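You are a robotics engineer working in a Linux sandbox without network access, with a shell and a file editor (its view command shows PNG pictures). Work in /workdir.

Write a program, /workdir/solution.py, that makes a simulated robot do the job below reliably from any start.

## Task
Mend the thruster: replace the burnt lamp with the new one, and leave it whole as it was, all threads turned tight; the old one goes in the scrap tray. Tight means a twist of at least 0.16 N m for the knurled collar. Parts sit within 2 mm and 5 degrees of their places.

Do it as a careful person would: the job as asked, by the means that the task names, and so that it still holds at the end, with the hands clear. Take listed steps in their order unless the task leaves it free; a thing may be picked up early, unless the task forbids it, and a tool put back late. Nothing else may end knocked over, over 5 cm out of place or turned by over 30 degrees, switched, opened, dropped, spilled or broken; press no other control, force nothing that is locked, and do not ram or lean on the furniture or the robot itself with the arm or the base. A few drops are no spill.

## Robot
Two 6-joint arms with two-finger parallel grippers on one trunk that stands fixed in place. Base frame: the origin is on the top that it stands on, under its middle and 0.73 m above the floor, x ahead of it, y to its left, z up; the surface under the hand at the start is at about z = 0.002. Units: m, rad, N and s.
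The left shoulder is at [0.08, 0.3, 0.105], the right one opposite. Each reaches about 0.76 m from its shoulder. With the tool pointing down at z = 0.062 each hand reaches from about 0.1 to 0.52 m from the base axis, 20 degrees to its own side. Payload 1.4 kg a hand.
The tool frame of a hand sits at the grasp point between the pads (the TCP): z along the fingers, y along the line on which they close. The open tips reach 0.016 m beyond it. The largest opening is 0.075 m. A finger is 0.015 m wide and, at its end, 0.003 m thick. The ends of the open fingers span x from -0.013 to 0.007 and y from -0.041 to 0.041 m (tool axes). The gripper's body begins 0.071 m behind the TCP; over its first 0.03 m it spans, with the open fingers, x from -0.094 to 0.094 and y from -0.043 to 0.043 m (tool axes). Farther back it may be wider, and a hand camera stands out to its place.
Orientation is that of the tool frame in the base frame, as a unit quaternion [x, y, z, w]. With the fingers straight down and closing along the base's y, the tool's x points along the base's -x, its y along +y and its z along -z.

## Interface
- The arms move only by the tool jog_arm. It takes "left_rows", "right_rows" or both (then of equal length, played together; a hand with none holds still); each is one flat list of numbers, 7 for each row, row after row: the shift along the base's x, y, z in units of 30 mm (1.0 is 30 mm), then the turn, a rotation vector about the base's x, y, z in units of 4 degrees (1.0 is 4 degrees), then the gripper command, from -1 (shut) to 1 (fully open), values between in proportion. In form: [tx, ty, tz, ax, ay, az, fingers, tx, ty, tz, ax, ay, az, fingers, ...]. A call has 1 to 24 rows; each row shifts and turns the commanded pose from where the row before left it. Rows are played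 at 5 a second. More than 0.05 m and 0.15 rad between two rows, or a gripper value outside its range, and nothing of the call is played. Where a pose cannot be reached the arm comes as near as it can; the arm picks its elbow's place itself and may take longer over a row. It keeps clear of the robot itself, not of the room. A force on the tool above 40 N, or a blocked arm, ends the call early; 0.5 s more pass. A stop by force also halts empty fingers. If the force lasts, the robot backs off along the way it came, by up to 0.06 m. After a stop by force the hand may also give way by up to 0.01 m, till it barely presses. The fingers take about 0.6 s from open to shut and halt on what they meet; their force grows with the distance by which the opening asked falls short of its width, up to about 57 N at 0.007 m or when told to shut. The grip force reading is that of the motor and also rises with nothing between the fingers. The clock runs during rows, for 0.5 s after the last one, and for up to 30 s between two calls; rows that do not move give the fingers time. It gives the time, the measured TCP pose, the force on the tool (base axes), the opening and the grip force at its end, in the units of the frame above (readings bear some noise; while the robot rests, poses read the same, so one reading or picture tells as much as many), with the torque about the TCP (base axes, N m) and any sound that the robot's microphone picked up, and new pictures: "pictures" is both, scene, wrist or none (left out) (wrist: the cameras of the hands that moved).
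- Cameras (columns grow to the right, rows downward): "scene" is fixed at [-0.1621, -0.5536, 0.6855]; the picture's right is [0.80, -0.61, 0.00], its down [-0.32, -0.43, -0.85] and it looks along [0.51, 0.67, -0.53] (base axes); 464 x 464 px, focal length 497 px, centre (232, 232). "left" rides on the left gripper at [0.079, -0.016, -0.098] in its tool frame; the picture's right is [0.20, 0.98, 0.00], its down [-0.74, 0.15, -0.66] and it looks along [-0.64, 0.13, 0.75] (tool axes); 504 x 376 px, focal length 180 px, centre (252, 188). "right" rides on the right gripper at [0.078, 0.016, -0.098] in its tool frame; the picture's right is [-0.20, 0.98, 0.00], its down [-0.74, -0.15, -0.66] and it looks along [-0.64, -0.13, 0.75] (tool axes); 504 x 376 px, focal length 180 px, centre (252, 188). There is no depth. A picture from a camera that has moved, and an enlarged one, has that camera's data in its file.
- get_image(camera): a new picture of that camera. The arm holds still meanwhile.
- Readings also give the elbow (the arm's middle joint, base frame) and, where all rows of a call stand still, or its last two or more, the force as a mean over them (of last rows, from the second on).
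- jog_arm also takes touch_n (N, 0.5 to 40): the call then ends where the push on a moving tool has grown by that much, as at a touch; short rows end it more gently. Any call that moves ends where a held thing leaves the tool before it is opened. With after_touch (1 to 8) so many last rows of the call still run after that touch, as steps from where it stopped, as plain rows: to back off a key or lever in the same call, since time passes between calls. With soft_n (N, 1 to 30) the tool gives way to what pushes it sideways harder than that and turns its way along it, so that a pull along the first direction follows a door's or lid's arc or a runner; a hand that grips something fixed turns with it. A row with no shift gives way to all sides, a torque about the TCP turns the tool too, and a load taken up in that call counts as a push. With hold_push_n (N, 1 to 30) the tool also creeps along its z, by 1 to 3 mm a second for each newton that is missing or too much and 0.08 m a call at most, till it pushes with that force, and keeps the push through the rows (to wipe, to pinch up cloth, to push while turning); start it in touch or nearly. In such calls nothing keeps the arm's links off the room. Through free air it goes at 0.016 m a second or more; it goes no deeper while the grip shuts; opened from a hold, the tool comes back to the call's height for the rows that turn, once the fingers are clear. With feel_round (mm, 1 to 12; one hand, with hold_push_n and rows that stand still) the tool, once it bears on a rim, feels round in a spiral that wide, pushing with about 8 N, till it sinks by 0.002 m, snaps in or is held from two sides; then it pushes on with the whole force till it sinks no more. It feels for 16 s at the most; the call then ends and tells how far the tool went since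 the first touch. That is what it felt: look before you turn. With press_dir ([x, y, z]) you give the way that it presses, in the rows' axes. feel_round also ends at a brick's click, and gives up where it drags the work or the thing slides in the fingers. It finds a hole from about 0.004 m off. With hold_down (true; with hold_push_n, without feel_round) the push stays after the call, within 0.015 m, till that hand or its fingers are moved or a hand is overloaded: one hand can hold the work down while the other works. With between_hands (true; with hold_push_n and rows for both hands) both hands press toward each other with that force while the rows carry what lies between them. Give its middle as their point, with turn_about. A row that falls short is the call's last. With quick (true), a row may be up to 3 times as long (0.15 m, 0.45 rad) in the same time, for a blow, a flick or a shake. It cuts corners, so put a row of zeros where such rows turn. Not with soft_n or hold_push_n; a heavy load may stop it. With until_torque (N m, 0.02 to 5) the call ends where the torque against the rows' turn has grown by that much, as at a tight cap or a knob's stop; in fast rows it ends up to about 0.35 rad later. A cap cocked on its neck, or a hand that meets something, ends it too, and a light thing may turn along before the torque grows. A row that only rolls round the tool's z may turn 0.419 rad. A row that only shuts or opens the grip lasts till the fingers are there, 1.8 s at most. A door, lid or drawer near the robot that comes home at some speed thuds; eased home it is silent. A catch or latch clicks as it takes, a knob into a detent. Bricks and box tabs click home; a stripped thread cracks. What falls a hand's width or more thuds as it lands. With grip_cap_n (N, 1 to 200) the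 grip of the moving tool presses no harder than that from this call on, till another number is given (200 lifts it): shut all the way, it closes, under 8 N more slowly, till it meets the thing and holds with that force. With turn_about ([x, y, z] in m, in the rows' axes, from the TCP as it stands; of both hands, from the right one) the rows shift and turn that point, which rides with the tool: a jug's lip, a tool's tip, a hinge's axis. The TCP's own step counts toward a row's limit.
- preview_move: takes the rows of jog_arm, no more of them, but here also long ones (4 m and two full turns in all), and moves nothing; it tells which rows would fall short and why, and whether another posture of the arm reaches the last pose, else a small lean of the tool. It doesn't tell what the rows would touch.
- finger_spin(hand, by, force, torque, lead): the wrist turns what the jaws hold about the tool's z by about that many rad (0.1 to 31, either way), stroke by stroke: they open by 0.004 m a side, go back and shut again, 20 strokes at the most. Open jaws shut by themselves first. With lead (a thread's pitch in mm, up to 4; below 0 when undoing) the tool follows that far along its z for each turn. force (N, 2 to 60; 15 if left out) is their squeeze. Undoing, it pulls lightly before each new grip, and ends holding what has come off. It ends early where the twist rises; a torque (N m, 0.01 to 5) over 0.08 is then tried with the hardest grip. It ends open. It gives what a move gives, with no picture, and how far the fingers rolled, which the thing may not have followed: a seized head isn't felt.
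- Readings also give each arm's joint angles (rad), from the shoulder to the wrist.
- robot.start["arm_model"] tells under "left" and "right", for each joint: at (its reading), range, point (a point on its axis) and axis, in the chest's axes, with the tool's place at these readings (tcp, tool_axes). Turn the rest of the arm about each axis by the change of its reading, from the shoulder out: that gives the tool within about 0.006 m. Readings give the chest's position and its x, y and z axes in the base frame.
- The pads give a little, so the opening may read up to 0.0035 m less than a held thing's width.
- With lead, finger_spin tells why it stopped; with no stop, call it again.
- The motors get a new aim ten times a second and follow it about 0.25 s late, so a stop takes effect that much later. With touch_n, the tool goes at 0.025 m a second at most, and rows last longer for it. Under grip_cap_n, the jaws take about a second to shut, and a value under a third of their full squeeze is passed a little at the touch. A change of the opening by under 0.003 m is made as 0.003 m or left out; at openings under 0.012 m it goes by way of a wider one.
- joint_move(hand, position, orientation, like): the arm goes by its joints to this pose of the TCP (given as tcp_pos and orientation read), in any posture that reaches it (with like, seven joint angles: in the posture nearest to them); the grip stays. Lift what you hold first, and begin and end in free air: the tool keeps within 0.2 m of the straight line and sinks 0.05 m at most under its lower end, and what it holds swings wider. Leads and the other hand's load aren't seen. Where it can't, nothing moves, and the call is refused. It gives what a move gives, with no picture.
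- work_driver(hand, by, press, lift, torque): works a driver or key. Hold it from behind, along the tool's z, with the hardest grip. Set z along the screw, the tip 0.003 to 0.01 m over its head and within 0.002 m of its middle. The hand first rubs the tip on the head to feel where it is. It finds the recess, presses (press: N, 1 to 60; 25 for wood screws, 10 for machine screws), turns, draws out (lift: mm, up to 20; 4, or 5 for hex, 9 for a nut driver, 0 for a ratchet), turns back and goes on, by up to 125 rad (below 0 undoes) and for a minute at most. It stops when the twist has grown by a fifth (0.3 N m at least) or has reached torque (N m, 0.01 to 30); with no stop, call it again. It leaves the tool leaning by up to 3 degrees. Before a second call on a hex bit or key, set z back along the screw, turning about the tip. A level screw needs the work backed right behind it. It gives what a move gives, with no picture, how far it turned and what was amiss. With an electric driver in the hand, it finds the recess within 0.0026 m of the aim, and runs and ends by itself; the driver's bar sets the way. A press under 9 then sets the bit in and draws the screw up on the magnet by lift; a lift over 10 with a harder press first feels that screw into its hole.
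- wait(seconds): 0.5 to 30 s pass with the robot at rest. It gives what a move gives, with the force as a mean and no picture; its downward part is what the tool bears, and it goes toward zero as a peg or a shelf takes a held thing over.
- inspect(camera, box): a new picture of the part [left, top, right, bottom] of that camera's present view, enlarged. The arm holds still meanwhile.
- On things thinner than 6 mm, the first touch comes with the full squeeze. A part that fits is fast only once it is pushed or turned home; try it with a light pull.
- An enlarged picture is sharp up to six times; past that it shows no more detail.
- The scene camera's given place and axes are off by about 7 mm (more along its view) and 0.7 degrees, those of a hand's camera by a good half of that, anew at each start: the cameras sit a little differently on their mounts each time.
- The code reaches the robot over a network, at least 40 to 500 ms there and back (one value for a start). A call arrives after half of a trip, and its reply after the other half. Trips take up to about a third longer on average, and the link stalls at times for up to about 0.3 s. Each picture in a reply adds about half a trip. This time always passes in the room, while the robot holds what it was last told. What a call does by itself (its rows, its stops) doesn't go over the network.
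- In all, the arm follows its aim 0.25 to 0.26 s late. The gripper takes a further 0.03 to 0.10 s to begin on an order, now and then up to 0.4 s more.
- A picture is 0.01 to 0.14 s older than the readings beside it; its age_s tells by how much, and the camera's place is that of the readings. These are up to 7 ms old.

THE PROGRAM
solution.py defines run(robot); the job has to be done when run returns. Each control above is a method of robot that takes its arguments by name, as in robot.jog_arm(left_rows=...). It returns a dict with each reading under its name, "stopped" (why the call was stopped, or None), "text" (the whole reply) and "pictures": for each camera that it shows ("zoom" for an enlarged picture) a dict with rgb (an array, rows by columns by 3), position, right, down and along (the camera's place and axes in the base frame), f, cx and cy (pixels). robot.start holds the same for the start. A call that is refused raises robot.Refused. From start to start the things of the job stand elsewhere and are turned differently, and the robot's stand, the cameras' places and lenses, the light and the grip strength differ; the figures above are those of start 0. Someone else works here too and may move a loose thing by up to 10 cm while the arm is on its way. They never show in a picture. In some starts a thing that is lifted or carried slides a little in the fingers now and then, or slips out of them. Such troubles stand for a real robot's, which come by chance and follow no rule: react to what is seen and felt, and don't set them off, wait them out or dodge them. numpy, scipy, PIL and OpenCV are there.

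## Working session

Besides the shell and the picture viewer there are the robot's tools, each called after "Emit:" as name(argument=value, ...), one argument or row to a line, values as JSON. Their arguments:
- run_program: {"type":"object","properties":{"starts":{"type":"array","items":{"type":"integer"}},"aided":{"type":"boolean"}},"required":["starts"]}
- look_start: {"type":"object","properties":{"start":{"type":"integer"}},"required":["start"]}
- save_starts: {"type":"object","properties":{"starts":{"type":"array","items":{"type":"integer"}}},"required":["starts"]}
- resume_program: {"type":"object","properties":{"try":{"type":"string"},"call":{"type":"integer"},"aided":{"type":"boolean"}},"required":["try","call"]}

Start 0 reads:
t: 0.0
left_tcp_pos: [0.3979, 0.2969, 0.1164]
left_orientation: [0.0, 1.0, -0.002, -0.01]
left_force: [0.8, 0.5, -0.3]
left_ft_torque: [0.01, -0.02, 0.04]
left_width: 0.0751
left_finger_force: 0.0
left_joint angles: [0.007, 0.45, 0.0, 1.309, 1.403, 1.567, 0.007]
left_elbow: [0.195, 0.2991, 0.343]
right_tcp_pos: [0.3946, -0.2964, 0.1202]
right_orientation: [0.0, 1.0, 0.002, -0.023]
right_force: [0.7, -0.3, -0.3]
right_ft_torque: [-0.01, -0.02, -0.04]
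right_width: 0.0751
right_finger_force: 0.1
right_joint angles: [0.007, 0.463, 0.0, 1.281, 1.443, 1.566, 0.007]
right_elbow: [0.198, -0.299, 0.3412]
chest position: [0.0001, -0.0, 0.105]
chest axes: [[1.0, 0.0, 0.0], [0.0, 1.0, 0.0], [0.0, 0.0, 1.0]]
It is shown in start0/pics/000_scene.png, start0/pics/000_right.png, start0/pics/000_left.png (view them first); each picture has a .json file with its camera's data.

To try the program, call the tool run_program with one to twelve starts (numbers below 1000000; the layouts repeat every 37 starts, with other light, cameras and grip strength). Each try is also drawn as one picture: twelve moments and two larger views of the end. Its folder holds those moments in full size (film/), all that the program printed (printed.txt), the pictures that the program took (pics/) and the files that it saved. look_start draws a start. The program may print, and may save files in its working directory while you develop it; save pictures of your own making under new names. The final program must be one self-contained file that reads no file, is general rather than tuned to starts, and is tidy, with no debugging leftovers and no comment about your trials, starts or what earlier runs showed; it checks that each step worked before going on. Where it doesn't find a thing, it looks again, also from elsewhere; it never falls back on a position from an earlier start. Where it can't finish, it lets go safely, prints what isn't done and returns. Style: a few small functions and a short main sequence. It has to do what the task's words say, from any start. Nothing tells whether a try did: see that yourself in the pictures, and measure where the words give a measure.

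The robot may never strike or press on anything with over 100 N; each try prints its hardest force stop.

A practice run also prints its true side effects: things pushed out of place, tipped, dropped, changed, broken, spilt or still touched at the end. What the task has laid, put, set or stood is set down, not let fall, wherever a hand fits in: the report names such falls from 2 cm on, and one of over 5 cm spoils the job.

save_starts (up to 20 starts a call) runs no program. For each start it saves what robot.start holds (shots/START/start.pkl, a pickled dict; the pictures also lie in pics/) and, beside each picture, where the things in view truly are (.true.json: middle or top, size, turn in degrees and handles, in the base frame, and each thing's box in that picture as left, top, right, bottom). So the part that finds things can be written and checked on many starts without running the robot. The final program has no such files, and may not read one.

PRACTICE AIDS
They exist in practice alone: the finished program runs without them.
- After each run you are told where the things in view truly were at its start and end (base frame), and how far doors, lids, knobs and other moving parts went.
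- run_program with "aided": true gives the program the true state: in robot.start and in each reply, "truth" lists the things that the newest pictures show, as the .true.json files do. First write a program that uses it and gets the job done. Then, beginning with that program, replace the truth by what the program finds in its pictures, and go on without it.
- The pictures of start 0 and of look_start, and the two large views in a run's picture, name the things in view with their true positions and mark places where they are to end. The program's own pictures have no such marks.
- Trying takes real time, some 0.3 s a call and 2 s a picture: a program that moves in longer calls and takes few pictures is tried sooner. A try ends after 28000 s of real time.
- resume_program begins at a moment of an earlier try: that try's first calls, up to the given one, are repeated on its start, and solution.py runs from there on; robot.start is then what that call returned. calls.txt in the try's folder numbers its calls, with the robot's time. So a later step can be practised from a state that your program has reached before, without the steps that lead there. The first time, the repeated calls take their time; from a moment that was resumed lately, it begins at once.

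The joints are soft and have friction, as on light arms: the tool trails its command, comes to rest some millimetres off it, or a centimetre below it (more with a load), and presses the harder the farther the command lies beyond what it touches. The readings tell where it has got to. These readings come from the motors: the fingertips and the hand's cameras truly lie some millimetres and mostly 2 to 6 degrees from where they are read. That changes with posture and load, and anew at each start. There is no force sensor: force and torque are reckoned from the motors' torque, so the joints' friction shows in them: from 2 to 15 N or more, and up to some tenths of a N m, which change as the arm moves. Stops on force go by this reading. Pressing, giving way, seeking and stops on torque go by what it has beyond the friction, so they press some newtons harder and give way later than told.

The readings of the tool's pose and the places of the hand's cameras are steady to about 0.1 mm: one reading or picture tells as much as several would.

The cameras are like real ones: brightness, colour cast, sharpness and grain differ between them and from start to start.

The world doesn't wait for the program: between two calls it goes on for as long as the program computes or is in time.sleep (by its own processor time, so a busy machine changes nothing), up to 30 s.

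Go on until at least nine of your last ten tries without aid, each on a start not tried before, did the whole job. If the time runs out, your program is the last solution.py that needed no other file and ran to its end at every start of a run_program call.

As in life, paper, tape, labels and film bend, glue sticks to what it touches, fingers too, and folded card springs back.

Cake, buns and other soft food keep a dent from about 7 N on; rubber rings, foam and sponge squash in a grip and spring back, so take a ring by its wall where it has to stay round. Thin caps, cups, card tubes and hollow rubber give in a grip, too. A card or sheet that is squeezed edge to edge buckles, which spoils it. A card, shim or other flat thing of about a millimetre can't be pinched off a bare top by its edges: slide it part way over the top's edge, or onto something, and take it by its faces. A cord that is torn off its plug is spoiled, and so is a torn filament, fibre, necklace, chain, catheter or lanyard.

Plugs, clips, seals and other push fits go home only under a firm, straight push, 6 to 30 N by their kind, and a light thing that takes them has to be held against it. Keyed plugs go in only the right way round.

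```bash
cd /workdir; ls -laR . | head -50; cat start0/pics/*.json; nproc; free -g; python3 -V
```

```text
.:
total 16
drwxr-xr-x  4 agent agent 4096 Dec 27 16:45 .
drwxr-xr-x 22 root  root  4096 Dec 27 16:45 ..
drwxr-xr-x  2 agent agent 4096 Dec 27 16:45 pics
drwxr-xr-x  3 agent agent 4096 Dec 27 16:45 start0

./pics:
total 8
drwxr-xr-x 2 agent agent 4096 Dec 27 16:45 .
drwxr-xr-x 4 agent agent 4096 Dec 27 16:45 ..

./start0:
total 12
drwxr-xr-x 3 agent agent 4096 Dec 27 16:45 .
drwxr-xr-x 4 agent agent 4096 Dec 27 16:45 ..
drwxr-xr-x 2 agent agent 4096 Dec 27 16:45 pics

./start0/pics:
total 920
drwxr-xr-x 2 agent agent   4096 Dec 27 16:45 .
drwxr-xr-x 3 agent agent   4096 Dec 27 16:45 ..
-rw-r--r-- 1 agent agent    196 Jan  1  1970 000_left.json
-rw-r--r-- 1 agent agent 281210 Jan  1  1970 000_left.png
-rw-r--r-- 1 agent agent    199 Jan  1  1970 000_right.json
-rw-r--r-- 1 agent agent 307853 Jan  1  1970 000_right.png
-rw-r--r-- 1 agent agent    200 Jan  1  1970 000_scene.json
-rw-r--r-- 1 agent agent 327248 Jan  1  1970 000_scene.png
{"position": [0.3218, 0.2805, 0.2156], "right": [-0.2042, 0.979, -0.0009], "down": [0.7524, 0.1576, 0.6397], "along": [0.6263, 0.13, -0.7687], "f": 180.3, "cx": 252.0, "cy": 188.0, "age_s": 0.099}{"position": [0.3217, -0.2818, 0.2207], "right": [0.2024, 0.9793, -0.007], "down": [0.7687, -0.1545, 0.6207], "along": [0.6067, -0.1309, -0.784], "f": 180.3, "cx": 252.0, "cy": 188.0, "age_s": 0.109}{"position": [-0.1621, -0.5536, 0.6855], "right": [0.7958, -0.6055, 0.0], "down": [-0.3237, -0.4255, -0.8451], "along": [0.5117, 0.6726, -0.5346], "f": 497.3, "cx": 232.0, "cy": 232.0, "age_s": 0.123}2
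               total        used        free      shared  buff/cache   available
Mem:               3           0           3           0           0           3
Swap:              0           0           0
Python 3.13.15
```

View /workdir/start0/pics/000_scene.png

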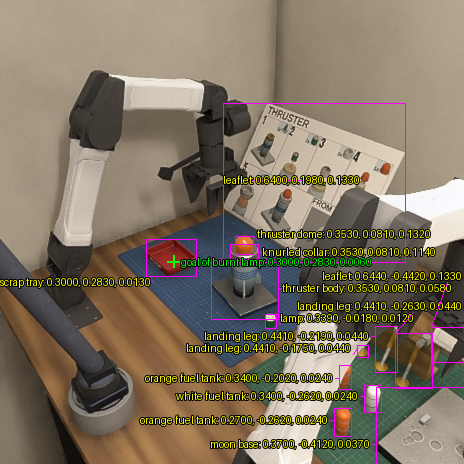

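View /workdir/start0/pics/000_right.png

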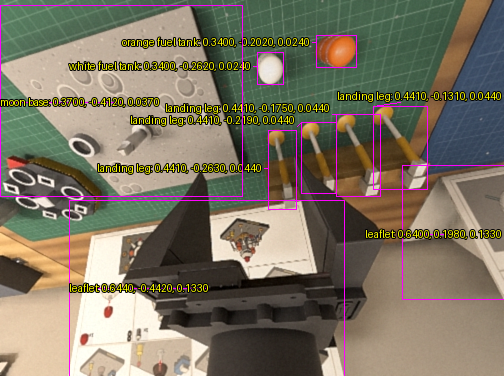

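View /workdir/start0/pics/000_left.png

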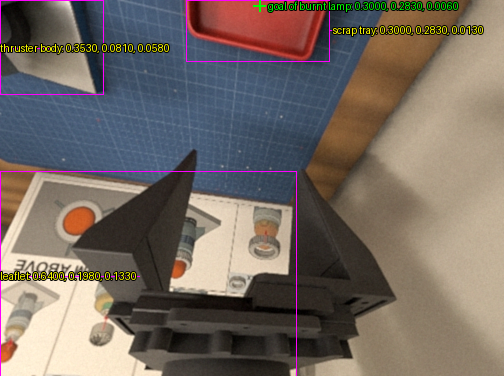

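Emit:
save_starts(
  starts=[0,1,2,3,4,5,6,7,8,9,10,11,12,13,14,15,16,17,18,19],
)

```text
shots/0: start.pkl, pics/000_scene.true.json, pics/000_right.true.json, pics/000_left.true.json
shots/1: start.pkl, pics/000_scene.true.json, pics/000_right.true.json, pics/000_left.true.json
shots/2: start.pkl, pics/000_scene.true.json, pics/000_right.true.json, pics/000_left.true.json
shots/3: start.pkl, pics/000_scene.true.json, pics/000_right.true.json, pics/000_left.true.json
shots/4: start.pkl, pics/000_scene.true.json, pics/000_right.true.json, pics/000_left.true.json
shots/5: start.pkl, pics/000_scene.true.json, pics/000_right.true.json, pics/000_left.true.json
shots/6: start.pkl, pics/000_scene.true.json, pics/000_right.true.json, pics/000_left.true.json
shots/7: start.pkl, pics/000_scene.true.json, pics/000_right.true.json, pics/000_left.true.json
shots/8: start.pkl, pics/000_scene.true.json, pics/000_right.true.json, pics/000_left.true.json
shots/9: start.pkl, pics/000_scene.true.json, pics/000_right.true.json, pics/000_left.true.json
shots/10: start.pkl, pics/000_scene.true.json, pics/000_right.true.json, pics/000_left.true.json
shots/11: start.pkl, pics/000_scene.true.json, pics/000_right.true.json, pics/000_left.true.json
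shots/12: start.pkl, pics/000_scene.true.json, pics/000_right.true.json, pics/000_left.true.json
shots/13: start.pkl, pics/000_scene.true.json, pics/000_right.true.json, pics/000_left.true.json
shots/14: start.pkl, pics/000_scene.true.json, pics/000_right.true.json, pics/000_left.true.json
shots/15: start.pkl, pics/000_scene.true.json, pics/000_right.true.json, pics/000_left.true.json
shots/16: start.pkl, pics/000_scene.true.json, pics/000_right.true.json, pics/000_left.true.json
shots/17: start.pkl, pics/000_scene.true.json, pics/000_right.true.json, pics/000_left.true.json
shots/18: start.pkl, pics/000_scene.true.json, pics/000_right.true.json, pics/000_left.true.json
shots/19: start.pkl, pics/000_scene.true.json, pics/000_right.true.json, pics/000_left.true.json
```

Emit:
look_start(
  start=1,
)

```text
t: 0.0
left_tcp_pos: [0.3964, 0.2964, 0.1094]
left_orientation: [-0.001, 1.0, -0.003, -0.013]
left_force: [-1.1, -0.8, -0.1]
left_ft_torque: [-0.01, -0.03, -0.01]
left_width: 0.075
left_finger_force: 0.0
left_joint angles: [0.007, 0.45, 0.0, 1.339, 1.381, 1.566, 0.009]
left_elbow: [0.1951, 0.299, 0.3429]
right_tcp_pos: [0.3968, -0.2967, 0.1181]
right_orientation: [0.001, 1.0, 0.003, -0.019]
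right_force: [0.4, 0.3, -0.1]
right_ft_torque: [0.0, 0.01, 0.0]
right_width: 0.075
right_finger_force: 0.1
right_joint angles: [0.007, 0.464, 0.0, 1.285, 1.431, 1.566, 0.009]
right_elbow: [0.198, -0.2991, 0.3411]
chest position: [0.0, -0.0002, 0.1049]
chest axes: [[1.0, 0.0, 0.0], [0.0, 1.0, 0.0], [0.0, 0.0, 1.0]]
head pan, tilt: [0.553, 0.845]
pictures: runs/002_start1/pics/000_scene.png, runs/002_start1/pics/000_right.png, runs/002_start1/pics/000_left.png
```

```bash
cd /workdir; ls shots/0 shots/0/pics; cat shots/0/pics/*.true.json; python3 -c "
import pickle
s=pickle.load(open('shots/0/start.pkl','rb'))
for k,v in s.items():
    if k=='pictures':
        for c,p in v.items(): print(c,{a:(b.shape if a=='rgb' else b) for a,b in p.items()})
    else: print(k,v)
"
```

```text
shots/0:
pics
start.pkl

shots/0/pics:
000_left.json
000_left.png
000_left.true.json
000_right.json
000_right.png
000_right.true.json
000_scene.json
000_scene.png
000_scene.true.json
{"time_s": 0.0, "things": [{"name": "thruster body", "centre": [0.353, 0.081, 0.058], "size": [0.12, 0.09, 0.112], "yaw": -97.0, "tilt": 0, "foot_top_z": [0.002, 0.114], "box": [0, 0, 103, 94]}, {"name": "lamp", "centre": [0.339, -0.018, 0.012], "size": [0.02, 0.02, 0.019], "yaw": 142.0, "tilt": 0, "foot_top_z": [0.002, 0.021]}, {"name": "thruster dome", "centre": [0.353, 0.081, 0.132], "size": [0.042, 0.042, 0.035], "yaw": -97.0, "tilt": 0, "foot_top_z": [0.114, 0.149]}, {"name": "knurled collar", "centre": [0.353, 0.081, 0.114], "size": [0.055, 0.055, 0.016], "yaw": -97.0, "tilt": 0, "foot_top_z": [0.106, 0.122]}, {"name": "scrap", "top": [0.3, 0.283, 0.006], "size": [0.094, 0.074], "yaw": -90.0}, {"name": "landing leg", "centre": [0.441, -0.263, 0.044], "size": [0.06, 0.02, 0.083], "yaw": 180.0, "tilt": 0, "foot_top_z":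 [0.002, 0.086]}, {"name": "landing leg", "centre": [0.441, -0.219, 0.044], "size": [0.06, 0.02, 0.083], "yaw": -180.0, "tilt": 0, "foot_top_z": [0.002, 0.086]}, {"name": "white fuel tank", "centre": [0.34, -0.262, 0.024], "size": [0.021, 0.021, 0.044], "yaw": -90.0, "tilt": 0, "foot_top_z": [0.002, 0.047]}, {"name": "orange fuel tank", "centre": [0.34, -0.202, 0.024], "size": [0.021, 0.021, 0.044], "yaw": -90.0, "tilt": 0, "foot_top_z": [0.002, 0.047]}, {"name": "scrap tray", "centre": [0.3, 0.283, 0.013], "size": [0.1, 0.08, 0.022], "yaw": -90.0, "tilt": 0, "foot_top_z": [0.002, 0.024], "box": [186, 0, 329, 61]}, {"name": "landing leg", "centre": [0.441, -0.175, 0.044], "size": [0.06, 0.02, 0.083], "yaw": -180.0, "tilt": 0, "foot_top_z": [0.002, 0.086]}, {"name": "moon base", "centre": [0.37, -0.412, 0.037], "size": [0.19, 0.17, 0.069], "yaw": -90.0, "tilt": 0, "foot_top_z": [0.002, 0.071]}, {"name": "orange fuel tank", "centre": [0.27, -0.262, 0.024], "size": [0.021, 0.021, 0.044], "yaw": -90.0, "tilt": 0, "foot_top_z": [0.002, 0.047]}, {"name": "landing leg", "centre": [0.441, -0.131, 0.044], "size": [0.06, 0.02, 0.083], "yaw": -180.0, "tilt": 0, "foot_top_z": [0.002, 0.086]}, {"name": "leaflet", "centre": [0.64, 0.198, 0.133], "size": [0.42, 0.193, 0.265], "yaw": -89.0, "tilt": 0, "foot_top_z": [0.0, 0.265], "box": [0, 171, 296, 376]}, {"name": "leaflet", "centre": [0.644, -0.442, 0.133], "size": [0.42, 0.193, 0.265], "yaw": -90.0, "tilt": 0, "foot_top_z": [0.0, 0.265]}]}{"time_s": 0.0, "things": [{"name": "thruster body", "centre": [0.353, 0.081, 0.058], "size": [0.12, 0.09, 0.112], "yaw": -97.0, "tilt": 0, "foot_top_z": [0.002, 0.114]}, {"name": "lamp", "centre": [0.339, -0.018, 0.012], "size": [0.02, 0.02, 0.019], "yaw": 142.0, "tilt": 0, "foot_top_z": [0.002, 0.021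]}, {"name": "thruster dome", "centre": [0.353, 0.081, 0.132], "size": [0.042, 0.042, 0.035], "yaw": -97.0, "tilt": 0, "foot_top_z": [0.114, 0.149]}, {"name": "knurled collar", "centre": [0.353, 0.081, 0.114], "size": [0.055, 0.055, 0.016], "yaw": -97.0, "tilt": 0, "foot_top_z": [0.106, 0.122]}, {"name": "scrap", "top": [0.3, 0.283, 0.006], "size": [0.094, 0.074], "yaw": -90.0}, {"name": "landing leg", "centre": [0.441, -0.263, 0.044], "size": [0.06, 0.02, 0.083], "yaw": 180.0, "tilt": 0, "foot_top_z": [0.002, 0.086], "box": [268, 130, 296, 209]}, {"name": "landing leg", "centre": [0.441, -0.219, 0.044], "size": [0.06, 0.02, 0.083], "yaw": -180.0, "tilt": 0, "foot_top_z": [0.002, 0.086], "box": [301, 122, 336, 193]}, {"name": "white fuel tank", "centre": [0.34, -0.262, 0.024], "size": [0.021, 0.021, 0.044], "yaw": -90.0, "tilt": 0, "foot_top_z": [0.002, 0.047], "box": [257, 52, 283, 84]}, {"name": "orange fuel tank", "centre": [0.34, -0.202, 0.024], "size": [0.021, 0.021, 0.044], "yaw": -90.0, "tilt": 0, "foot_top_z": [0.002, 0.047], "box": [316, 35, 356, 67]}, {"name": "scrap tray", "centre": [0.3, 0.283, 0.013], "size": [0.1, 0.08, 0.022], "yaw": -90.0, "tilt": 0, "foot_top_z": [0.002, 0.024]}, {"name": "landing leg", "centre": [0.441, -0.175, 0.044], "size": [0.06, 0.02, 0.083], "yaw": -180.0, "tilt": 0, "foot_top_z": [0.002, 0.086], "box": [336, 114, 380, 196]}, {"name": "moon base", "centre": [0.37, -0.412, 0.037], "size": [0.19, 0.17, 0.069], "yaw": -90.0, "tilt": 0, "foot_top_z": [0.002, 0.071], "box": [0, 5, 242, 196]}, {"name": "orange fuel tank", "centre": [0.27, -0.262, 0.024], "size": [0.021, 0.021, 0.044], "yaw": -90.0, "tilt": 0, "foot_top_z": [0.002, 0.047]}, {"name": "landing leg", "centre": [0.441, -0.131, 0.044], "size": [0.06, 0.02, 0.083], "yaw": -180.0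, "tilt": 0, "foot_top_z": [0.002, 0.086], "box": [373, 106, 427, 189]}, {"name": "leaflet", "centre": [0.64, 0.198, 0.133], "size": [0.42, 0.193, 0.265], "yaw": -89.0, "tilt": 0, "foot_top_z": [0.0, 0.265], "box": [402, 165, 504, 299]}, {"name": "leaflet", "centre": [0.644, -0.442, 0.133], "size": [0.42, 0.193, 0.265], "yaw": -90.0, "tilt": 0, "foot_top_z": [0.0, 0.265], "box": [69, 200, 344, 376]}]}{"time_s": 0.0, "things": [{"name": "thruster body", "centre": [0.353, 0.081, 0.058], "size": [0.12, 0.09, 0.112], "yaw": -97.0, "tilt": 0, "foot_top_z": [0.002, 0.114], "box": [211, 259, 278, 319]}, {"name": "lamp", "centre": [0.339, -0.018, 0.012], "size": [0.02, 0.02, 0.019], "yaw": 142.0, "tilt": 0, "foot_top_z": [0.002, 0.021], "box": [265, 314, 276, 328]}, {"name": "thruster dome", "centre": [0.353, 0.081, 0.132], "size": [0.042, 0.042, 0.035], "yaw": -97.0, "tilt": 0, "foot_top_z": [0.114, 0.149], "box": [235, 236, 253, 254]}, {"name": "knurled collar", "centre": [0.353, 0.081, 0.114], "size": [0.055, 0.055, 0.016], "yaw": -97.0, "tilt": 0, "foot_top_z": [0.106, 0.122], "box": [230, 244, 258, 264]}, {"name": "scrap", "top": [0.3, 0.283, 0.006], "size": [0.094, 0.074], "yaw": -90.0}, {"name": "landing leg", "centre": [0.441, -0.263, 0.044], "size": [0.06, 0.02, 0.083], "yaw": 180.0, "tilt": 0, "foot_top_z": [0.002, 0.086], "box": [395, 333, 432, 388]}, {"name": "landing leg", "centre": [0.441, -0.219, 0.044], "size": [0.06, 0.02, 0.083], "yaw": -180.0, "tilt": 0, "foot_top_z": [0.002, 0.086], "box": [375, 326, 397, 372]}, {"name": "white fuel tank", "centre": [0.34, -0.262, 0.024], "size": [0.021, 0.021, 0.044], "yaw": -90.0, "tilt": 0, "foot_top_z": [0.002, 0.047], "box": [364, 385, 381, 412]}, {"name": "orange fuel tank", "centre": [0.34, -0.202, 0.024], "size": [0.021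, 0.021, 0.044], "yaw": -90.0, "tilt": 0, "foot_top_z": [0.002, 0.047], "box": [339, 365, 351, 389]}, {"name": "scrap tray", "centre": [0.3, 0.283, 0.013], "size": [0.1, 0.08, 0.022], "yaw": -90.0, "tilt": 0, "foot_top_z": [0.002, 0.024], "box": [146, 239, 196, 276]}, {"name": "landing leg", "centre": [0.441, -0.175, 0.044], "size": [0.06, 0.02, 0.083], "yaw": -180.0, "tilt": 0, "foot_top_z": [0.002, 0.086], "box": [357, 345, 368, 357]}, {"name": "moon base", "centre": [0.37, -0.412, 0.037], "size": [0.19, 0.17, 0.069], "yaw": -90.0, "tilt": 0, "foot_top_z": [0.002, 0.071], "box": [376, 387, 464, 464]}, {"name": "orange fuel tank", "centre": [0.27, -0.262, 0.024], "size": [0.021, 0.021, 0.044], "yaw": -90.0, "tilt": 0, "foot_top_z": [0.002, 0.047], "box": [334, 408, 351, 436]}, {"name": "landing leg", "centre": [0.441, -0.131, 0.044], "size": [0.06, 0.02, 0.083], "yaw": -180.0, "tilt": 0, "foot_top_z": [0.002, 0.086]}, {"name": "leaflet", "centre": [0.64, 0.198, 0.133], "size": [0.42, 0.193, 0.265], "yaw": -89.0, "tilt": 0, "foot_top_z": [0.0, 0.265], "box": [223, 103, 405, 262]}, {"name": "leaflet", "centre": [0.644, -0.442, 0.133], "size": [0.42, 0.193, 0.265], "yaw": -90.0, "tilt": 0, "foot_top_z": [0.0, 0.265], "box": [431, 327, 464, 362]}]}stopped None
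text t: 0.0
left_tcp_pos: [0.3979, 0.2969, 0.1164]
left_orientation: [0.0, 1.0, -0.002, -0.01]
left_force: [0.8, 0.5, -0.3]
left_ft_torque: [0.01, -0.02, 0.04]
left_width: 0.0751
left_finger_force: 0.0
left_joint angles: [0.007, 0.45, 0.0, 1.309, 1.403, 1.567, 0.007]
left_elbow: [0.195, 0.2991, 0.343]
right_tcp_pos: [0.3946, -0.2964, 0.1202]
right_orientation: [0.0, 1.0, 0.002, -0.023]
right_force: [0.7, -0.3, -0.3]
right_ft_torque: [-0.01, -0.02, -0.04]
right_width: 0.0751
right_finger_force: 0.1
right_joint angles: [0.007, 0.463, 0.0, 1.281, 1.443, 1.566, 0.007]
right_elbow: [0.198, -0.299, 0.3412]
chest position: [0.0001, -0.0, 0.105]
chest axes: [[1.0, 0.0, 0.0], [0.0, 1.0, 0.0], [0.0, 0.0, 1.0]]
t 0.0
left_tcp_pos [0.3979, 0.2969, 0.1164]
left_orientation [0.0, 1.0, -0.002, -0.01]
left_force [0.8, 0.5, -0.3]
left_ft_torque [0.01, -0.02, 0.04]
left_width 0.0751
left_finger_force 0.0
left_joint angles [0.007, 0.45, 0.0, 1.309, 1.403, 1.567, 0.007]
left_elbow [0.195, 0.2991, 0.343]
right_tcp_pos [0.3946, -0.2964, 0.1202]
right_orientation [0.0, 1.0, 0.002, -0.023]
right_force [0.7, -0.3, -0.3]
right_ft_torque [-0.01, -0.02, -0.04]
right_width 0.0751
right_finger_force 0.1
right_joint angles [0.007, 0.463, 0.0, 1.281, 1.443, 1.566, 0.007]
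right_elbow [0.198, -0.299, 0.3412]
chest position [0.0001, -0.0, 0.105]
chest axes [[1.0, 0.0, 0.0], [0.0, 1.0, 0.0], [0.0, 0.0, 1.0]]
scene {'position': array([-0.1621, -0.5536,  0.6855]), 'right': array([ 0.7958, -0.6055,  0.    ]), 'down': array([-0.3237, -0.4255, -0.8451]), 'along': array([ 0.5117,  0.6726, -0.5346]), 'f': 497.3, 'cx': 232.0, 'cy': 232.0, 'age_s': 0.123, 'rgb': (464, 464, 3)}
right {'position': array([ 0.3217, -0.2818,  0.2207]), 'right': array([ 0.2024,  0.9793, -0.007 ]), 'down': array([ 0.7687, -0.1545,  0.6207]), 'along': array([ 0.6067, -0.1309, -0.784 ]), 'f': 180.3, 'cx': 252.0, 'cy': 188.0, 'age_s': 0.109, 'rgb': (376, 504, 3)}
left {'position': array([0.3218, 0.2805, 0.2156]), 'right': array([-2.042e-01,  9.790e-01, -9.000e-04]), 'down': array([0.7524, 0.1576, 0.6397]), 'along': array([ 0.6263,  0.13  , -0.7687]), 'f': 180.3, 'cx': 252.0, 'cy': 188.0, 'age_s': 0.099, 'rgb': (376, 504, 3)}
arm_model {'left': {'at': [0.00646, 0.44995, 0.0, 1.309, 1.40342, 1.56661, 0.00716], 'range': [[-2.58309, 3.01942], [-1.53589, 2.05949], [0.0, 0.0], [0.03491, 3.05433], [-1.53589, 1.53589], [0.03491, 3.10669], [-2.05949, 2.05949]], 'point': [[0.06, 0.3, -0.0409], [0.08, 0.2998, 0.0], [0.08, 0.2998, 0.0], [0.1948, 0.2991, 0.2378], [0.4467, 0.2975, 0.2509], [0.4847, 0.2973, 0.1761], [0.4445, 0.2974, 0.1416]], 'axis': [[0.0, 0.0, -1.0], [0.0064, 1.0, 0.0], [0.0, 0.0, 0.0], [0.0064, 1.0, 0.0], [0.0064, 1.0, 0.0], [0.9998, -0.0064, -0.0207], [0.0207, 0.004, 0.9998]], 'slides': [False, False, False, False, False, False, False], 'tcp': [0.3977, 0.2968, 0.0115], 'tool_axes': [[-0.9998, -0.0007, 0.0207], [-0.0008, 1.0, -0.004], [-0.0207, -0.004, -0.9998]]}, 'right': {'at': [0.0075, 0.46338, 0.0, 1.28055, 1.44391, 1.56626, 0.0075], 'range': [[-2.58309, 3.01942], [-1.53589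, 2.05949], [0.0, 0.0], [0.03491, 3.05433], [-1.53589, 1.53589], [0.03491, 3.10669], [-2.05949, 2.05949]], 'point': [[0.06, -0.3, -0.0409], [0.08, -0.2998, 0.0], [0.08, -0.2998, 0.0], [0.198, -0.299, 0.2362], [0.4497, -0.2971, 0.2531], [0.4857, -0.2968, 0.1774], [0.4446, -0.297, 0.1439]], 'axis': [[0.0, 0.0, 1.0], [-0.0074, 1.0, 0.0], [0.0, 0.0, 0.0], [-0.0074, 1.0, 0.0], [-0.0074, 1.0, 0.0], [-0.9989, -0.0074, 0.0461], [-0.0462, 0.0042, -0.9989]], 'slides': [False, False, False, False, False, False, False], 'tcp': [0.3946, -0.2964, 0.0151], 'tool_axes': [[-0.9989, 0.0001, 0.0462], [0.0003, 1.0, 0.0042], [-0.0462, 0.0042, -0.9989]]}}
```

View /workdir/runs/002_start1/pics/000_scene.png

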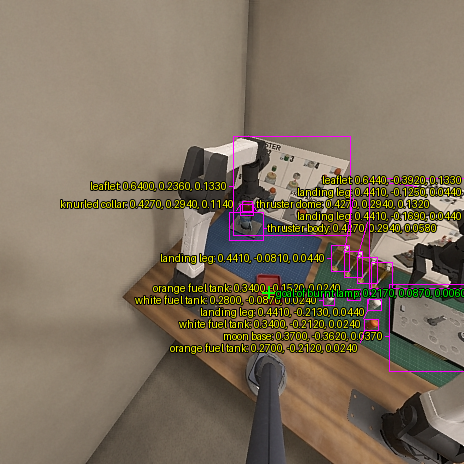

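Emit:
save_starts(
  starts=[20,21,22,23,24,25,26,27,28,29,30,31,32,33,34,35,36],
)

```text
shots/20: start.pkl, pics/000_scene.true.json, pics/000_right.true.json, pics/000_left.true.json
shots/21: start.pkl, pics/000_scene.true.json, pics/000_right.true.json, pics/000_left.true.json
shots/22: start.pkl, pics/000_scene.true.json, pics/000_right.true.json, pics/000_left.true.json
shots/23: start.pkl, pics/000_scene.true.json, pics/000_right.true.json, pics/000_left.true.json
shots/24: start.pkl, pics/000_scene.true.json, pics/000_right.true.json, pics/000_left.true.json
shots/25: start.pkl, pics/000_scene.true.json, pics/000_right.true.json, pics/000_left.true.json
shots/26: start.pkl, pics/000_scene.true.json, pics/000_right.true.json, pics/000_left.true.json
shots/27: start.pkl, pics/000_scene.true.json, pics/000_right.true.json, pics/000_left.true.json
shots/28: start.pkl, pics/000_scene.true.json, pics/000_right.true.json, pics/000_left.true.json
shots/29: start.pkl, pics/000_scene.true.json, pics/000_right.true.json, pics/000_left.true.json
shots/30: start.pkl, pics/000_scene.true.json, pics/000_right.true.json, pics/000_left.true.json
shots/31: start.pkl, pics/000_scene.true.json, pics/000_right.true.json, pics/000_left.true.json
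shots/32: start.pkl, pics/000_scene.true.json, pics/000_right.true.json, pics/000_left.true.json
shots/33: start.pkl, pics/000_scene.true.json, pics/000_right.true.json, pics/000_left.true.json
shots/34: start.pkl, pics/000_scene.true.json, pics/000_right.true.json, pics/000_left.true.json
shots/35: start.pkl, pics/000_scene.true.json, pics/000_right.true.json, pics/000_left.true.json
shots/36: start.pkl, pics/000_scene.true.json, pics/000_right.true.json, pics/000_left.true.json
```

```bash
cd /workdir; mkdir -p dev; cat > dev/survey.py <<'E'
import pickle, json, numpy as np, os
from PIL import Image
S=sorted(int(x) for x in os.listdir('shots'))
for i in S:
    s=pickle.load(open(f'shots/{i}/start.pkl','rb'))
    t=json.load(open(f'shots/{i}/pics/000_scene.true.json'))['things']
    o=[]
    for th in t:
        if th['name'] in('thruster body','lamp','scrap tray'):
            o.append(f"{th['name'][:5]} {th['centre']} {th['yaw']} {th['size'] if th['name']!='scrap tray' else ''} {'B' if 'box' in th else '-'}")
    p=s['pictures']['scene']
    print(i,' | '.join(o), p['position'],p['f'],p['rgb'].shape[:2], s['left_tcp_pos'])
    print('    ',sorted(set(th['name'] for th in t)-{'thruster body','lamp','scrap tray','scrap','thruster dome','knurled collar'}))
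E
python3 dev/survey.py
```

```text
0 thrus [0.353, 0.081, 0.058] -97.0 [0.12, 0.09, 0.112] B | lamp [0.339, -0.018, 0.012] 142.0 [0.02, 0.02, 0.019] B | scrap [0.3, 0.283, 0.013] -90.0  B [-0.1621 -0.5536  0.6855] 497.3 (464, 464) [0.3979, 0.2969, 0.1164]
     ['landing leg', 'leaflet', 'moon base', 'orange fuel tank', 'white fuel tank']
1 thrus [0.427, 0.294, 0.058] -86.0 [0.12, 0.09, 0.112] B | lamp [0.5, 0.148, 0.012] 115.0 [0.02, 0.02, 0.019] - [-0.0887  0.0441  0.6371] 193.7 (464, 464) [0.3964, 0.2964, 0.1094]
     ['landing leg', 'leaflet', 'moon base', 'orange fuel tank', 'white fuel tank']
2 thrus [0.413, 0.191, 0.058] -104.0 [0.12, 0.09, 0.112] B | lamp [0.308, 0.059, 0.012] -111.0 [0.02, 0.02, 0.019] B | scrap [0.3, 0.283, 0.013] -90.0  B [-0.0382 -0.5855  0.7486] 548.0 (464, 464) [0.3971, 0.2966, 0.1102]
     ['landing leg', 'leaflet', 'moon base', 'orange fuel tank', 'white fuel tank']
3 thrus [0.427, 0.184, 0.058] -88.0 [0.12, 0.09, 0.112] B | lamp [0.303, 0.16, 0.012] -78.0 [0.02, 0.02, 0.019] B | scrap [0.3, 0.333, 0.013] -90.0  B [-0.1146  0.3163  1.3504] 637.4 (464, 464) [0.398, 0.2964, 0.1091]
     ['landing leg', 'leaflet', 'moon base', 'orange fuel tank', 'white fuel tank']
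4 thrus [0.34, 0.082, 0.058] -104.0 [0.12, 0.09, 0.112] B | lamp [0.3, -0.017, 0.012] 155.0 [0.02, 0.02, 0.019] B | scrap [0.3, 0.283, 0.013] -90.0  B [-0.0862  0.0122  0.6257] 238.1 (464, 464) [0.3979, 0.2969, 0.104]
     ['landing leg', 'leaflet', 'moon base', 'orange fuel tank', 'white fuel tank']
5 thrus [0.407, 0.135, 0.058] -120.0 [0.12, 0.09, 0.112] B | lamp [0.274, 0.268, 0.012] -159.0 [0.02, 0.02, 0.019] B [-0.1919  0.1645  1.3801] 637.4 (464, 464) [0.3976, 0.2965, 0.1087]
     ['landing leg', 'leaflet', 'moon base', 'orange fuel tank', 'white fuel tank']
6 thrus [0.409, 0.114, 0.058] -71.0 [0.12, 0.09, 0.112] B | lamp [0.306, 0.143, 0.012] -130.0 [0.02, 0.02, 0.019] B | scrap [0.3, 0.283, 0.013] -90.0  B [-0.1149 -0.5747  0.7059] 513.7 (464, 464) [0.397, 0.2967, 0.1099]
     ['landing leg', 'leaflet', 'moon base', 'orange fuel tank', 'white fuel tank']
7 thrus [0.386, 0.143, 0.058] -79.0 [0.12, 0.09, 0.112] B | lamp [0.374, -0.027, 0.012] -99.0 [0.02, 0.02, 0.019] B | scrap [0.3, 0.283, 0.013] -90.0  B [-0.2091 -0.5466  0.6505] 482.7 (464, 464) [0.3986, 0.2964, 0.109]
     ['landing leg', 'leaflet', 'moon base', 'orange fuel tank', 'white fuel tank']
8 thrus [0.302, 0.161, 0.058] -89.0 [0.12, 0.09, 0.112] B | lamp [0.491, 0.246, 0.012] 163.0 [0.02, 0.02, 0.019] B | scrap [0.3, 0.333, 0.013] -90.0  B [-0.6524 -1.2224  0.6419] 637.4 (464, 464) [0.3966, 0.2963, 0.1101]
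     ['landing leg', 'leaflet', 'moon base', 'orange fuel tank', 'white fuel tank']
9 thrus [0.244, 0.156, 0.058] -97.0 [0.12, 0.09, 0.112] B | lamp [0.214, 0.022, 0.012] 139.0 [0.02, 0.02, 0.019] B | scrap [0.364, 0.203, 0.013] 70.0  B [-0.0874  0.0408  0.6363] 179.7 (464, 464) [0.3986, 0.2967, 0.1093]
     ['landing leg', 'leaflet', 'moon base', 'orange fuel tank', 'white fuel tank']
10 thrus [0.42, 0.259, 0.058] -85.0 [0.12, 0.09, 0.112] B | lamp [0.393, 0.06, 0.012] -163.0 [0.02, 0.02, 0.019] B | scrap [0.3, 0.383, 0.013] -90.0  B [ 0.0721 -0.43    0.9391] 637.4 (464, 464) [0.3051, 0.2974, 0.1348]
     ['engine bell', 'landing leg', 'leaflet', 'moon base', 'orange fuel tank', 'white fuel tank']
11 thrus [0.303, 0.109, 0.058] -69.0 [0.12, 0.09, 0.112] B | lamp [0.246, 0.008, 0.012] 29.0 [0.02, 0.02, 0.019] B | scrap [0.437, 0.146, 0.013] -93.0  B [-0.3651 -1.0049  1.325 ] 637.4 (464, 464) [0.3978, 0.2968, 0.1102]
     ['landing leg', 'leaflet', 'moon base', 'orange fuel tank', 'white fuel tank']
12 thrus [0.297, 0.188, 0.058] -100.0 [0.12, 0.09, 0.112] B | lamp [0.318, 0.089, 0.012] -91.0 [0.02, 0.02, 0.019] B | scrap [0.311, 0.001, 0.013] 94.0  B [-0.315  -1.0091  1.312 ] 637.4 (464, 464) [0.3972, 0.2968, 0.1103]
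     ['landing leg', 'leaflet', 'moon base', 'orange fuel tank', 'white fuel tank']
13 thrus [0.423, 0.177, 0.058] -64.0 [0.12, 0.09, 0.112] B | lamp [0.305, 0.165, 0.012] -143.0 [0.02, 0.02, 0.019] B | scrap [0.3, 0.333, 0.013] -90.0  B [-0.1861  0.0256  1.361 ] 637.4 (464, 464) [0.3954, 0.2967, 0.1133]
     ['landing leg', 'leaflet', 'moon base', 'orange fuel tank', 'white fuel tank']
14 thrus [0.332, 0.11, 0.058] -82.0 [0.12, 0.09, 0.112] B | lamp [0.343, 0.009, 0.012] -83.0 [0.02, 0.02, 0.019] B | scrap [0.3, 0.283, 0.013] -90.0  B [-0.0087  0.308   1.3645] 637.4 (464, 464) [0.3986, 0.2969, 0.1074]
     ['landing leg', 'leaflet', 'moon base', 'orange fuel tank', 'white fuel tank']
15 thrus [0.338, 0.075, 0.058] -83.0 [0.12, 0.09, 0.112] B | lamp [0.213, 0.073, 0.012] -170.0 [0.02, 0.02, 0.019] B | scrap [0.3, 0.283, 0.013] -90.0  B [-0.4369 -1.1917  1.0801] 637.4 (464, 464) [0.3981, 0.2969, 0.1111]
     ['landing leg', 'leaflet', 'moon base', 'orange fuel tank', 'white fuel tank']
16 thrus [0.392, 0.229, 0.058] -149.0 [0.12, 0.09, 0.112] B | lamp [0.259, 0.06, 0.012] -148.0 [0.02, 0.02, 0.019] B | scrap [0.356, 0.024, 0.013] 107.0  B [-0.2154 -0.7592  1.0387] 637.4 (464, 464) [0.3081, 0.2961, 0.1126]
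     ['landing leg', 'leaflet', 'moon base', 'orange fuel tank', 'white fuel tank']
17 thrus [0.219, 0.165, 0.058] -100.0 [0.12, 0.09, 0.112] B | lamp [0.386, 0.304, 0.012] -105.0 [0.02, 0.02, 0.019] B | scrap [0.2, 0.383, 0.013] -90.0  B [-0.3139 -0.6988  1.0719] 620.0 (464, 464) [0.3979, 0.2967, 0.1096]
     ['landing leg', 'leaflet', 'moon base', 'orange fuel tank', 'white fuel tank']
18 thrus [0.436, 0.153, 0.058] -115.0 [0.12, 0.09, 0.112] B | lamp [0.261, 0.107, 0.012] 26.0 [0.02, 0.02, 0.019] B | scrap [0.271, 0.199, 0.013] 11.0  B [-0.0123  0.247   1.0418] 489.1 (464, 464) [0.3971, 0.2966, 0.1108]
     ['landing leg', 'leaflet', 'moon base', 'orange fuel tank', 'white fuel tank']
19 thrus [0.367, 0.236, 0.058] -104.0 [0.12, 0.09, 0.112] B | lamp [0.365, -0.002, 0.012] 153.0 [0.02, 0.02, 0.019] B | scrap [0.322, 0.091, 0.013] 177.0  B [ 0.0436 -0.4696  0.8828] 637.4 (464, 464) [0.3962, 0.2996, 0.1076]
     ['engine bell', 'landing leg', 'leaflet', 'moon base', 'orange fuel tank', 'white fuel tank']
20 thrus [0.395, 0.084, 0.058] -102.0 [0.12, 0.09, 0.112] B | lamp [0.371, -0.067, 0.01] 80.0 [0.02, 0.02, 0.019] B | scrap [0.3, 0.283, 0.013] -90.0  B [-0.0117  0.3265  1.3543] 637.4 (464, 464) [0.3963, 0.2967, 0.1101]
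     ['landing leg', 'leaflet', 'moon base', 'orange fuel tank', 'white fuel tank']
21 thrus [0.428, 0.157, 0.058] -68.0 [0.12, 0.09, 0.112] B | lamp [0.272, 0.104, 0.012] -130.0 [0.02, 0.02, 0.019] B | scrap [0.3, 0.283, 0.013] -90.0  B [-0.2449 -0.5446  0.6399] 484.5 (464, 464) [0.3966, 0.2971, 0.1074]
     ['landing leg', 'leaflet', 'moon base', 'orange fuel tank', 'white fuel tank']
22 thrus [0.344, 0.129, 0.058] -76.0 [0.12, 0.09, 0.112] B | lamp [0.275, -0.022, 0.012] 71.0 [0.02, 0.02, 0.019] B | scrap [0.3, 0.283, 0.013] -90.0  B [ 0.0385 -0.5115  0.8637] 592.3 (464, 464) [0.3975, 0.2963, 0.1102]
     ['landing leg', 'leaflet', 'moon base', 'orange fuel tank', 'white fuel tank']
23 thrus [0.354, 0.139, 0.058] -42.0 [0.12, 0.09, 0.112] B | lamp [0.416, 0.033, 0.012] -113.0 [0.02, 0.02, 0.019] B | scrap [0.3, 0.283, 0.013] -90.0  B [-0.1838 -0.5238  0.6939] 485.4 (464, 464) [0.3967, 0.2967, 0.1162]
     ['landing leg', 'leaflet', 'moon base', 'orange fuel tank', 'white fuel tank']
24 thrus [0.314, 0.198, 0.058] -105.0 [0.12, 0.09, 0.112] B | lamp [0.404, 0.184, 0.012] 155.0 [0.02, 0.02, 0.019] B | scrap [0.3, 0.383, 0.013] -90.0  B [ 0.033  -0.1836  1.0483] 637.4 (464, 464) [0.3952, 0.297, 0.1126]
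     ['engine bell', 'landing leg', 'leaflet', 'moon base', 'orange fuel tank', 'white fuel tank']
25 thrus [0.413, 0.129, 0.058] -46.0 [0.12, 0.09, 0.112] B | lamp [0.338, -0.042, 0.012] 147.0 [0.02, 0.02, 0.019] B | scrap [0.3, 0.283, 0.013] -90.0  B [-0.1364 -0.6677  1.1302] 637.4 (464, 464) [0.3973, 0.2966, 0.1093]
     ['landing leg', 'leaflet', 'moon base', 'orange fuel tank', 'white fuel tank']
26 thrus [0.385, 0.1, 0.058] -20.0 [0.12, 0.09, 0.112] B | lamp [0.254, 0.066, 0.012] 139.0 [0.02, 0.02, 0.019] B | scrap [0.3, 0.283, 0.013] -90.0  B [-0.2133 -0.4783  0.7544] 637.4 (464, 464) [0.3975, 0.2964, 0.1094]
     ['landing leg', 'leaflet', 'moon base', 'orange fuel tank', 'white fuel tank']
27 thrus [0.37, 0.119, 0.058] -89.0 [0.12, 0.09, 0.112] B | lamp [0.479, 0.06, 0.012] 161.0 [0.02, 0.02, 0.019] B | scrap [0.3, 0.283, 0.013] -90.0  B [-0.0937  0.0293  0.6231] 225.8 (464, 464) [0.397, 0.2966, 0.1098]
     ['landing leg', 'leaflet', 'moon base', 'orange fuel tank', 'white fuel tank']
28 thrus [0.358, 0.058, 0.058] -44.0 [0.12, 0.09, 0.112] B | lamp [0.246, 0.048, 0.012] 119.0 [0.02, 0.02, 0.019] B | scrap [0.3, 0.283, 0.013] -90.0  B [-0.1837 -0.4813  0.7843] 637.4 (464, 464) [0.3974, 0.2967, 0.1142]
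     ['landing leg', 'leaflet', 'moon base', 'orange fuel tank', 'white fuel tank']
29 thrus [0.27, 0.096, 0.058] -63.0 [0.12, 0.09, 0.112] B | lamp [0.364, 0.197, 0.012] 102.0 [0.02, 0.02, 0.019] B | scrap [0.25, 0.283, 0.013] -90.0  B [-0.1696 -0.9038  0.9042] 637.4 (464, 464) [0.3973, 0.2965, 0.1097]
     ['landing leg', 'leaflet', 'moon base', 'orange fuel tank', 'white fuel tank']
30 thrus [0.339, 0.162, 0.058] -45.0 [0.12, 0.09, 0.112] B | lamp [0.149, 0.247, 0.012] -7.0 [0.02, 0.02, 0.019] B | scrap [0.199, 0.12, 0.013] -3.0  B [-0.194  -0.6412  0.6832] 453.5 (464, 464) [0.3951, 0.2968, 0.1103]
     ['landing leg', 'leaflet', 'moon base', 'white fuel tank']
31 thrus [0.359, 0.117, 0.058] -35.0 [0.12, 0.09, 0.112] B | lamp [0.387, 0.223, 0.012] 164.0 [0.02, 0.02, 0.019] B | scrap [0.3, 0.283, 0.013] -90.0  B [-0.0241  0.1572  1.3985] 637.4 (464, 464) [0.3981, 0.2968, 0.1067]
     ['landing leg', 'leaflet', 'moon base', 'orange fuel tank', 'white fuel tank']
32 thrus [0.277, 0.109, 0.058] -47.0 [0.12, 0.09, 0.112] B | lamp [0.442, 0.235, 0.012] 176.0 [0.02, 0.02, 0.019] B | scrap [0.25, 0.283, 0.013] -90.0  B [-0.2499 -0.6638  1.0968] 637.4 (464, 464) [0.3966, 0.2969, 0.1099]
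     ['landing leg', 'leaflet', 'moon base', 'orange fuel tank', 'white fuel tank']
33 thrus [0.281, 0.149, 0.058] -70.0 [0.12, 0.09, 0.112] B | lamp [0.142, 0.103, 0.012] -100.0 [0.02, 0.02, 0.019] B | scrap [0.2, 0.383, 0.013] -90.0  B [-0.3599 -0.5464  0.6645] 435.5 (464, 464) [0.3972, 0.2967, 0.1084]
     ['landing leg', 'leaflet', 'moon base', 'orange fuel tank', 'white fuel tank']
34 thrus [0.33, 0.188, 0.058] -88.0 [0.12, 0.09, 0.112] B | lamp [0.235, 0.212, 0.012] 162.0 [0.02, 0.02, 0.019] B | scrap [0.25, 0.333, 0.013] -90.0  B [-0.0077  0.2373  1.0596] 414.5 (464, 464) [0.3983, 0.2968, 0.1087]
     ['landing leg', 'leaflet', 'moon base', 'orange fuel tank', 'white fuel tank']
35 thrus [0.374, 0.09, 0.058] -74.0 [0.12, 0.09, 0.112] B | lamp [0.396, -0.028, 0.012] 42.0 [0.02, 0.02, 0.019] B | scrap [0.3, 0.283, 0.013] -90.0  B [ 0.0322 -0.7978  0.389 ] 615.9 (464, 464) [0.3984, 0.2961, 0.11]
     ['landing leg', 'leaflet', 'moon base', 'orange fuel tank', 'white fuel tank']
36 thrus [0.442, 0.238, 0.058] -140.0 [0.12, 0.09, 0.112] B | lamp [0.3, 0.097, 0.012] -47.0 [0.02, 0.02, 0.019] B | scrap [0.3, 0.333, 0.013] -90.0  B [ 0.0334 -0.5347  0.8334] 549.8 (464, 464) [0.3972, 0.2982, 0.1241]
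     ['engine bell', 'landing leg', 'leaflet', 'moon base', 'orange fuel tank', 'white fuel tank']
```

```bash
cd /workdir; cat > dev/mont.py <<'E'
import pickle, numpy as np, sys
from PIL import Image, ImageDraw
def mont(ims,cols,out,labels=None,scale=1):
    ims=[Image.fromarray(i) if isinstance(i,np.ndarray) else i for i in ims]
    if scale!=1: ims=[i.resize((int(i.width*scale),int(i.height*scale)),Image.LANCZOS) for i in ims]
    w=max(i.width for i in ims);h=max(i.height for i in ims)
    rows=(len(ims)+cols-1)//cols
    M=Image.new('RGB',(w*cols,h*rows))
    for k,i in enumerate(ims):
        M.paste(i,((k%cols)*w,(k//cols)*h))
        if labels: ImageDraw.Draw(M).text(((k%cols)*w+3,(k//cols)*h+3),str(labels[k]),fill=(255,255,0))
    M.save(out)
if __name__=='__main__':
    for a,name in((range(0,12),'a'),(range(12,24),'b'),(range(24,36),'c')):
        mont([pickle.load(open(f'shots/{i}/start.pkl','rb'))['pictures']['scene']['rgb'] for i in a],4,f'dev/scene_{name}.png',list(a))
E
python3 dev/mont.py
cat > solution.py <<'E'
import numpy as np
def run(robot):
    r=robot.inspect(camera="scene",box=[220,95,410,265])
    print(r["text"])
    r=robot.inspect(camera="scene",box=[245,110,335,200])
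    r=robot.inspect(camera="scene",box=[315,125,405,215])
    r=robot.inspect(camera="scene",box=[220,160,310,250])
    r=robot.inspect(camera="scene",box=[205,230,295,330])
    r=robot.inspect(camera="left",box=[0,170,300,376])
    print(r["text"])
    print({k:(v.shape if k=='rgb' else v) for k,v in r["pictures"]["zoom"].items()})
E
```

```text
(no output)
```

Emit:
run_program(
  starts=[0],
  aided=true,
)

```text
start 0: the program ran to its end; ended at 3 s after 6 calls; force stops 0; side effects: none; picture: runs/004_start0/film.png
truly, at the start (base frame, m): thruster body middle [0.353, 0.081, 0.058], turned -97.0 degrees; lamp middle [0.339, -0.018, 0.012], turned 142.0 degrees; thruster dome middle [0.353, 0.081, 0.132], turned -97.0 degrees; knurled collar middle [0.353, 0.081, 0.114], turned -97.0 degrees; scrap top [0.3, 0.283, 0.006], turned -90.0 degrees; landing leg middle [0.441, -0.263, 0.044], turned 180.0 degrees; landing leg middle [0.441, -0.219, 0.044], turned -180.0 degrees; white fuel tank middle [0.34, -0.262, 0.024], turned -90.0 degrees; orange fuel tank middle [0.34, -0.202, 0.024], turned -90.0 degrees; scrap tray middle [0.3, 0.283, 0.013], turned -90.0 degrees; landing leg middle [0.441, -0.175, 0.044], turned -180.0 degrees; moon base middle [0.37, -0.412, 0.037], turned -90.0 degrees; orange fuel tank middle [0.27, -0.262, 0.024], turned -90.0 degrees; landing leg middle [0.441, -0.131, 0.044], turned -180.0 degrees; leaflet middle [0.64, 0.198, 0.133], turned -89.0 degrees; leaflet middle [0.644, -0.442, 0.133], turned -90.0 degrees
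truly, at the end (base frame, m): thruster body middle [0.353, 0.081, 0.058], turned -97.0 degrees; lamp middle [0.339, -0.018, 0.012], turned 142.0 degrees; thruster dome middle [0.353, 0.081, 0.132], turned -97.0 degrees; knurled collar middle [0.353, 0.081, 0.114], turned -97.0 degrees; scrap top [0.3, 0.283, 0.006], turned -90.0 degrees; landing leg middle [0.441, -0.263, 0.044], turned 180.0 degrees; landing leg middle [0.441, -0.219, 0.044], turned -180.0 degrees; white fuel tank middle [0.34, -0.262, 0.024], turned -90.0 degrees; orange fuel tank middle [0.34, -0.202, 0.024], turned -90.0 degrees; scrap tray middle [0.3, 0.283, 0.013], turned -90.0 degrees; landing leg middle [0.441, -0.175, 0.044], turned -180.0 degrees; moon base middle [0.37, -0.412, 0.037], turned -90.0 degrees; orange fuel tank middle [0.27, -0.262, 0.024], turned -90.0 degrees; landing leg middle [0.441, -0.131, 0.044], turned -180.0 degrees; leaflet middle [0.64, 0.198, 0.133], turned -89.0 degrees; leaflet middle [0.644, -0.442, 0.133], turned -90.0 degrees
2.44 times; it has an f, cx and cy of its own
1.68 times; it has an f, cx and cy of its own
{'position': array([0.3218, 0.2803, 0.2157]), 'right': array([-0.2037,  0.979 , -0.001 ]), 'down': array([0.7525, 0.1573, 0.6395]), 'along': array([ 0.6262,  0.1296, -0.7688]), 'f': 303.0, 'cx': 423.4, 'cy': 60.2, 'age_s': 0.104, 'rgb': (376, 504, 3)}
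```

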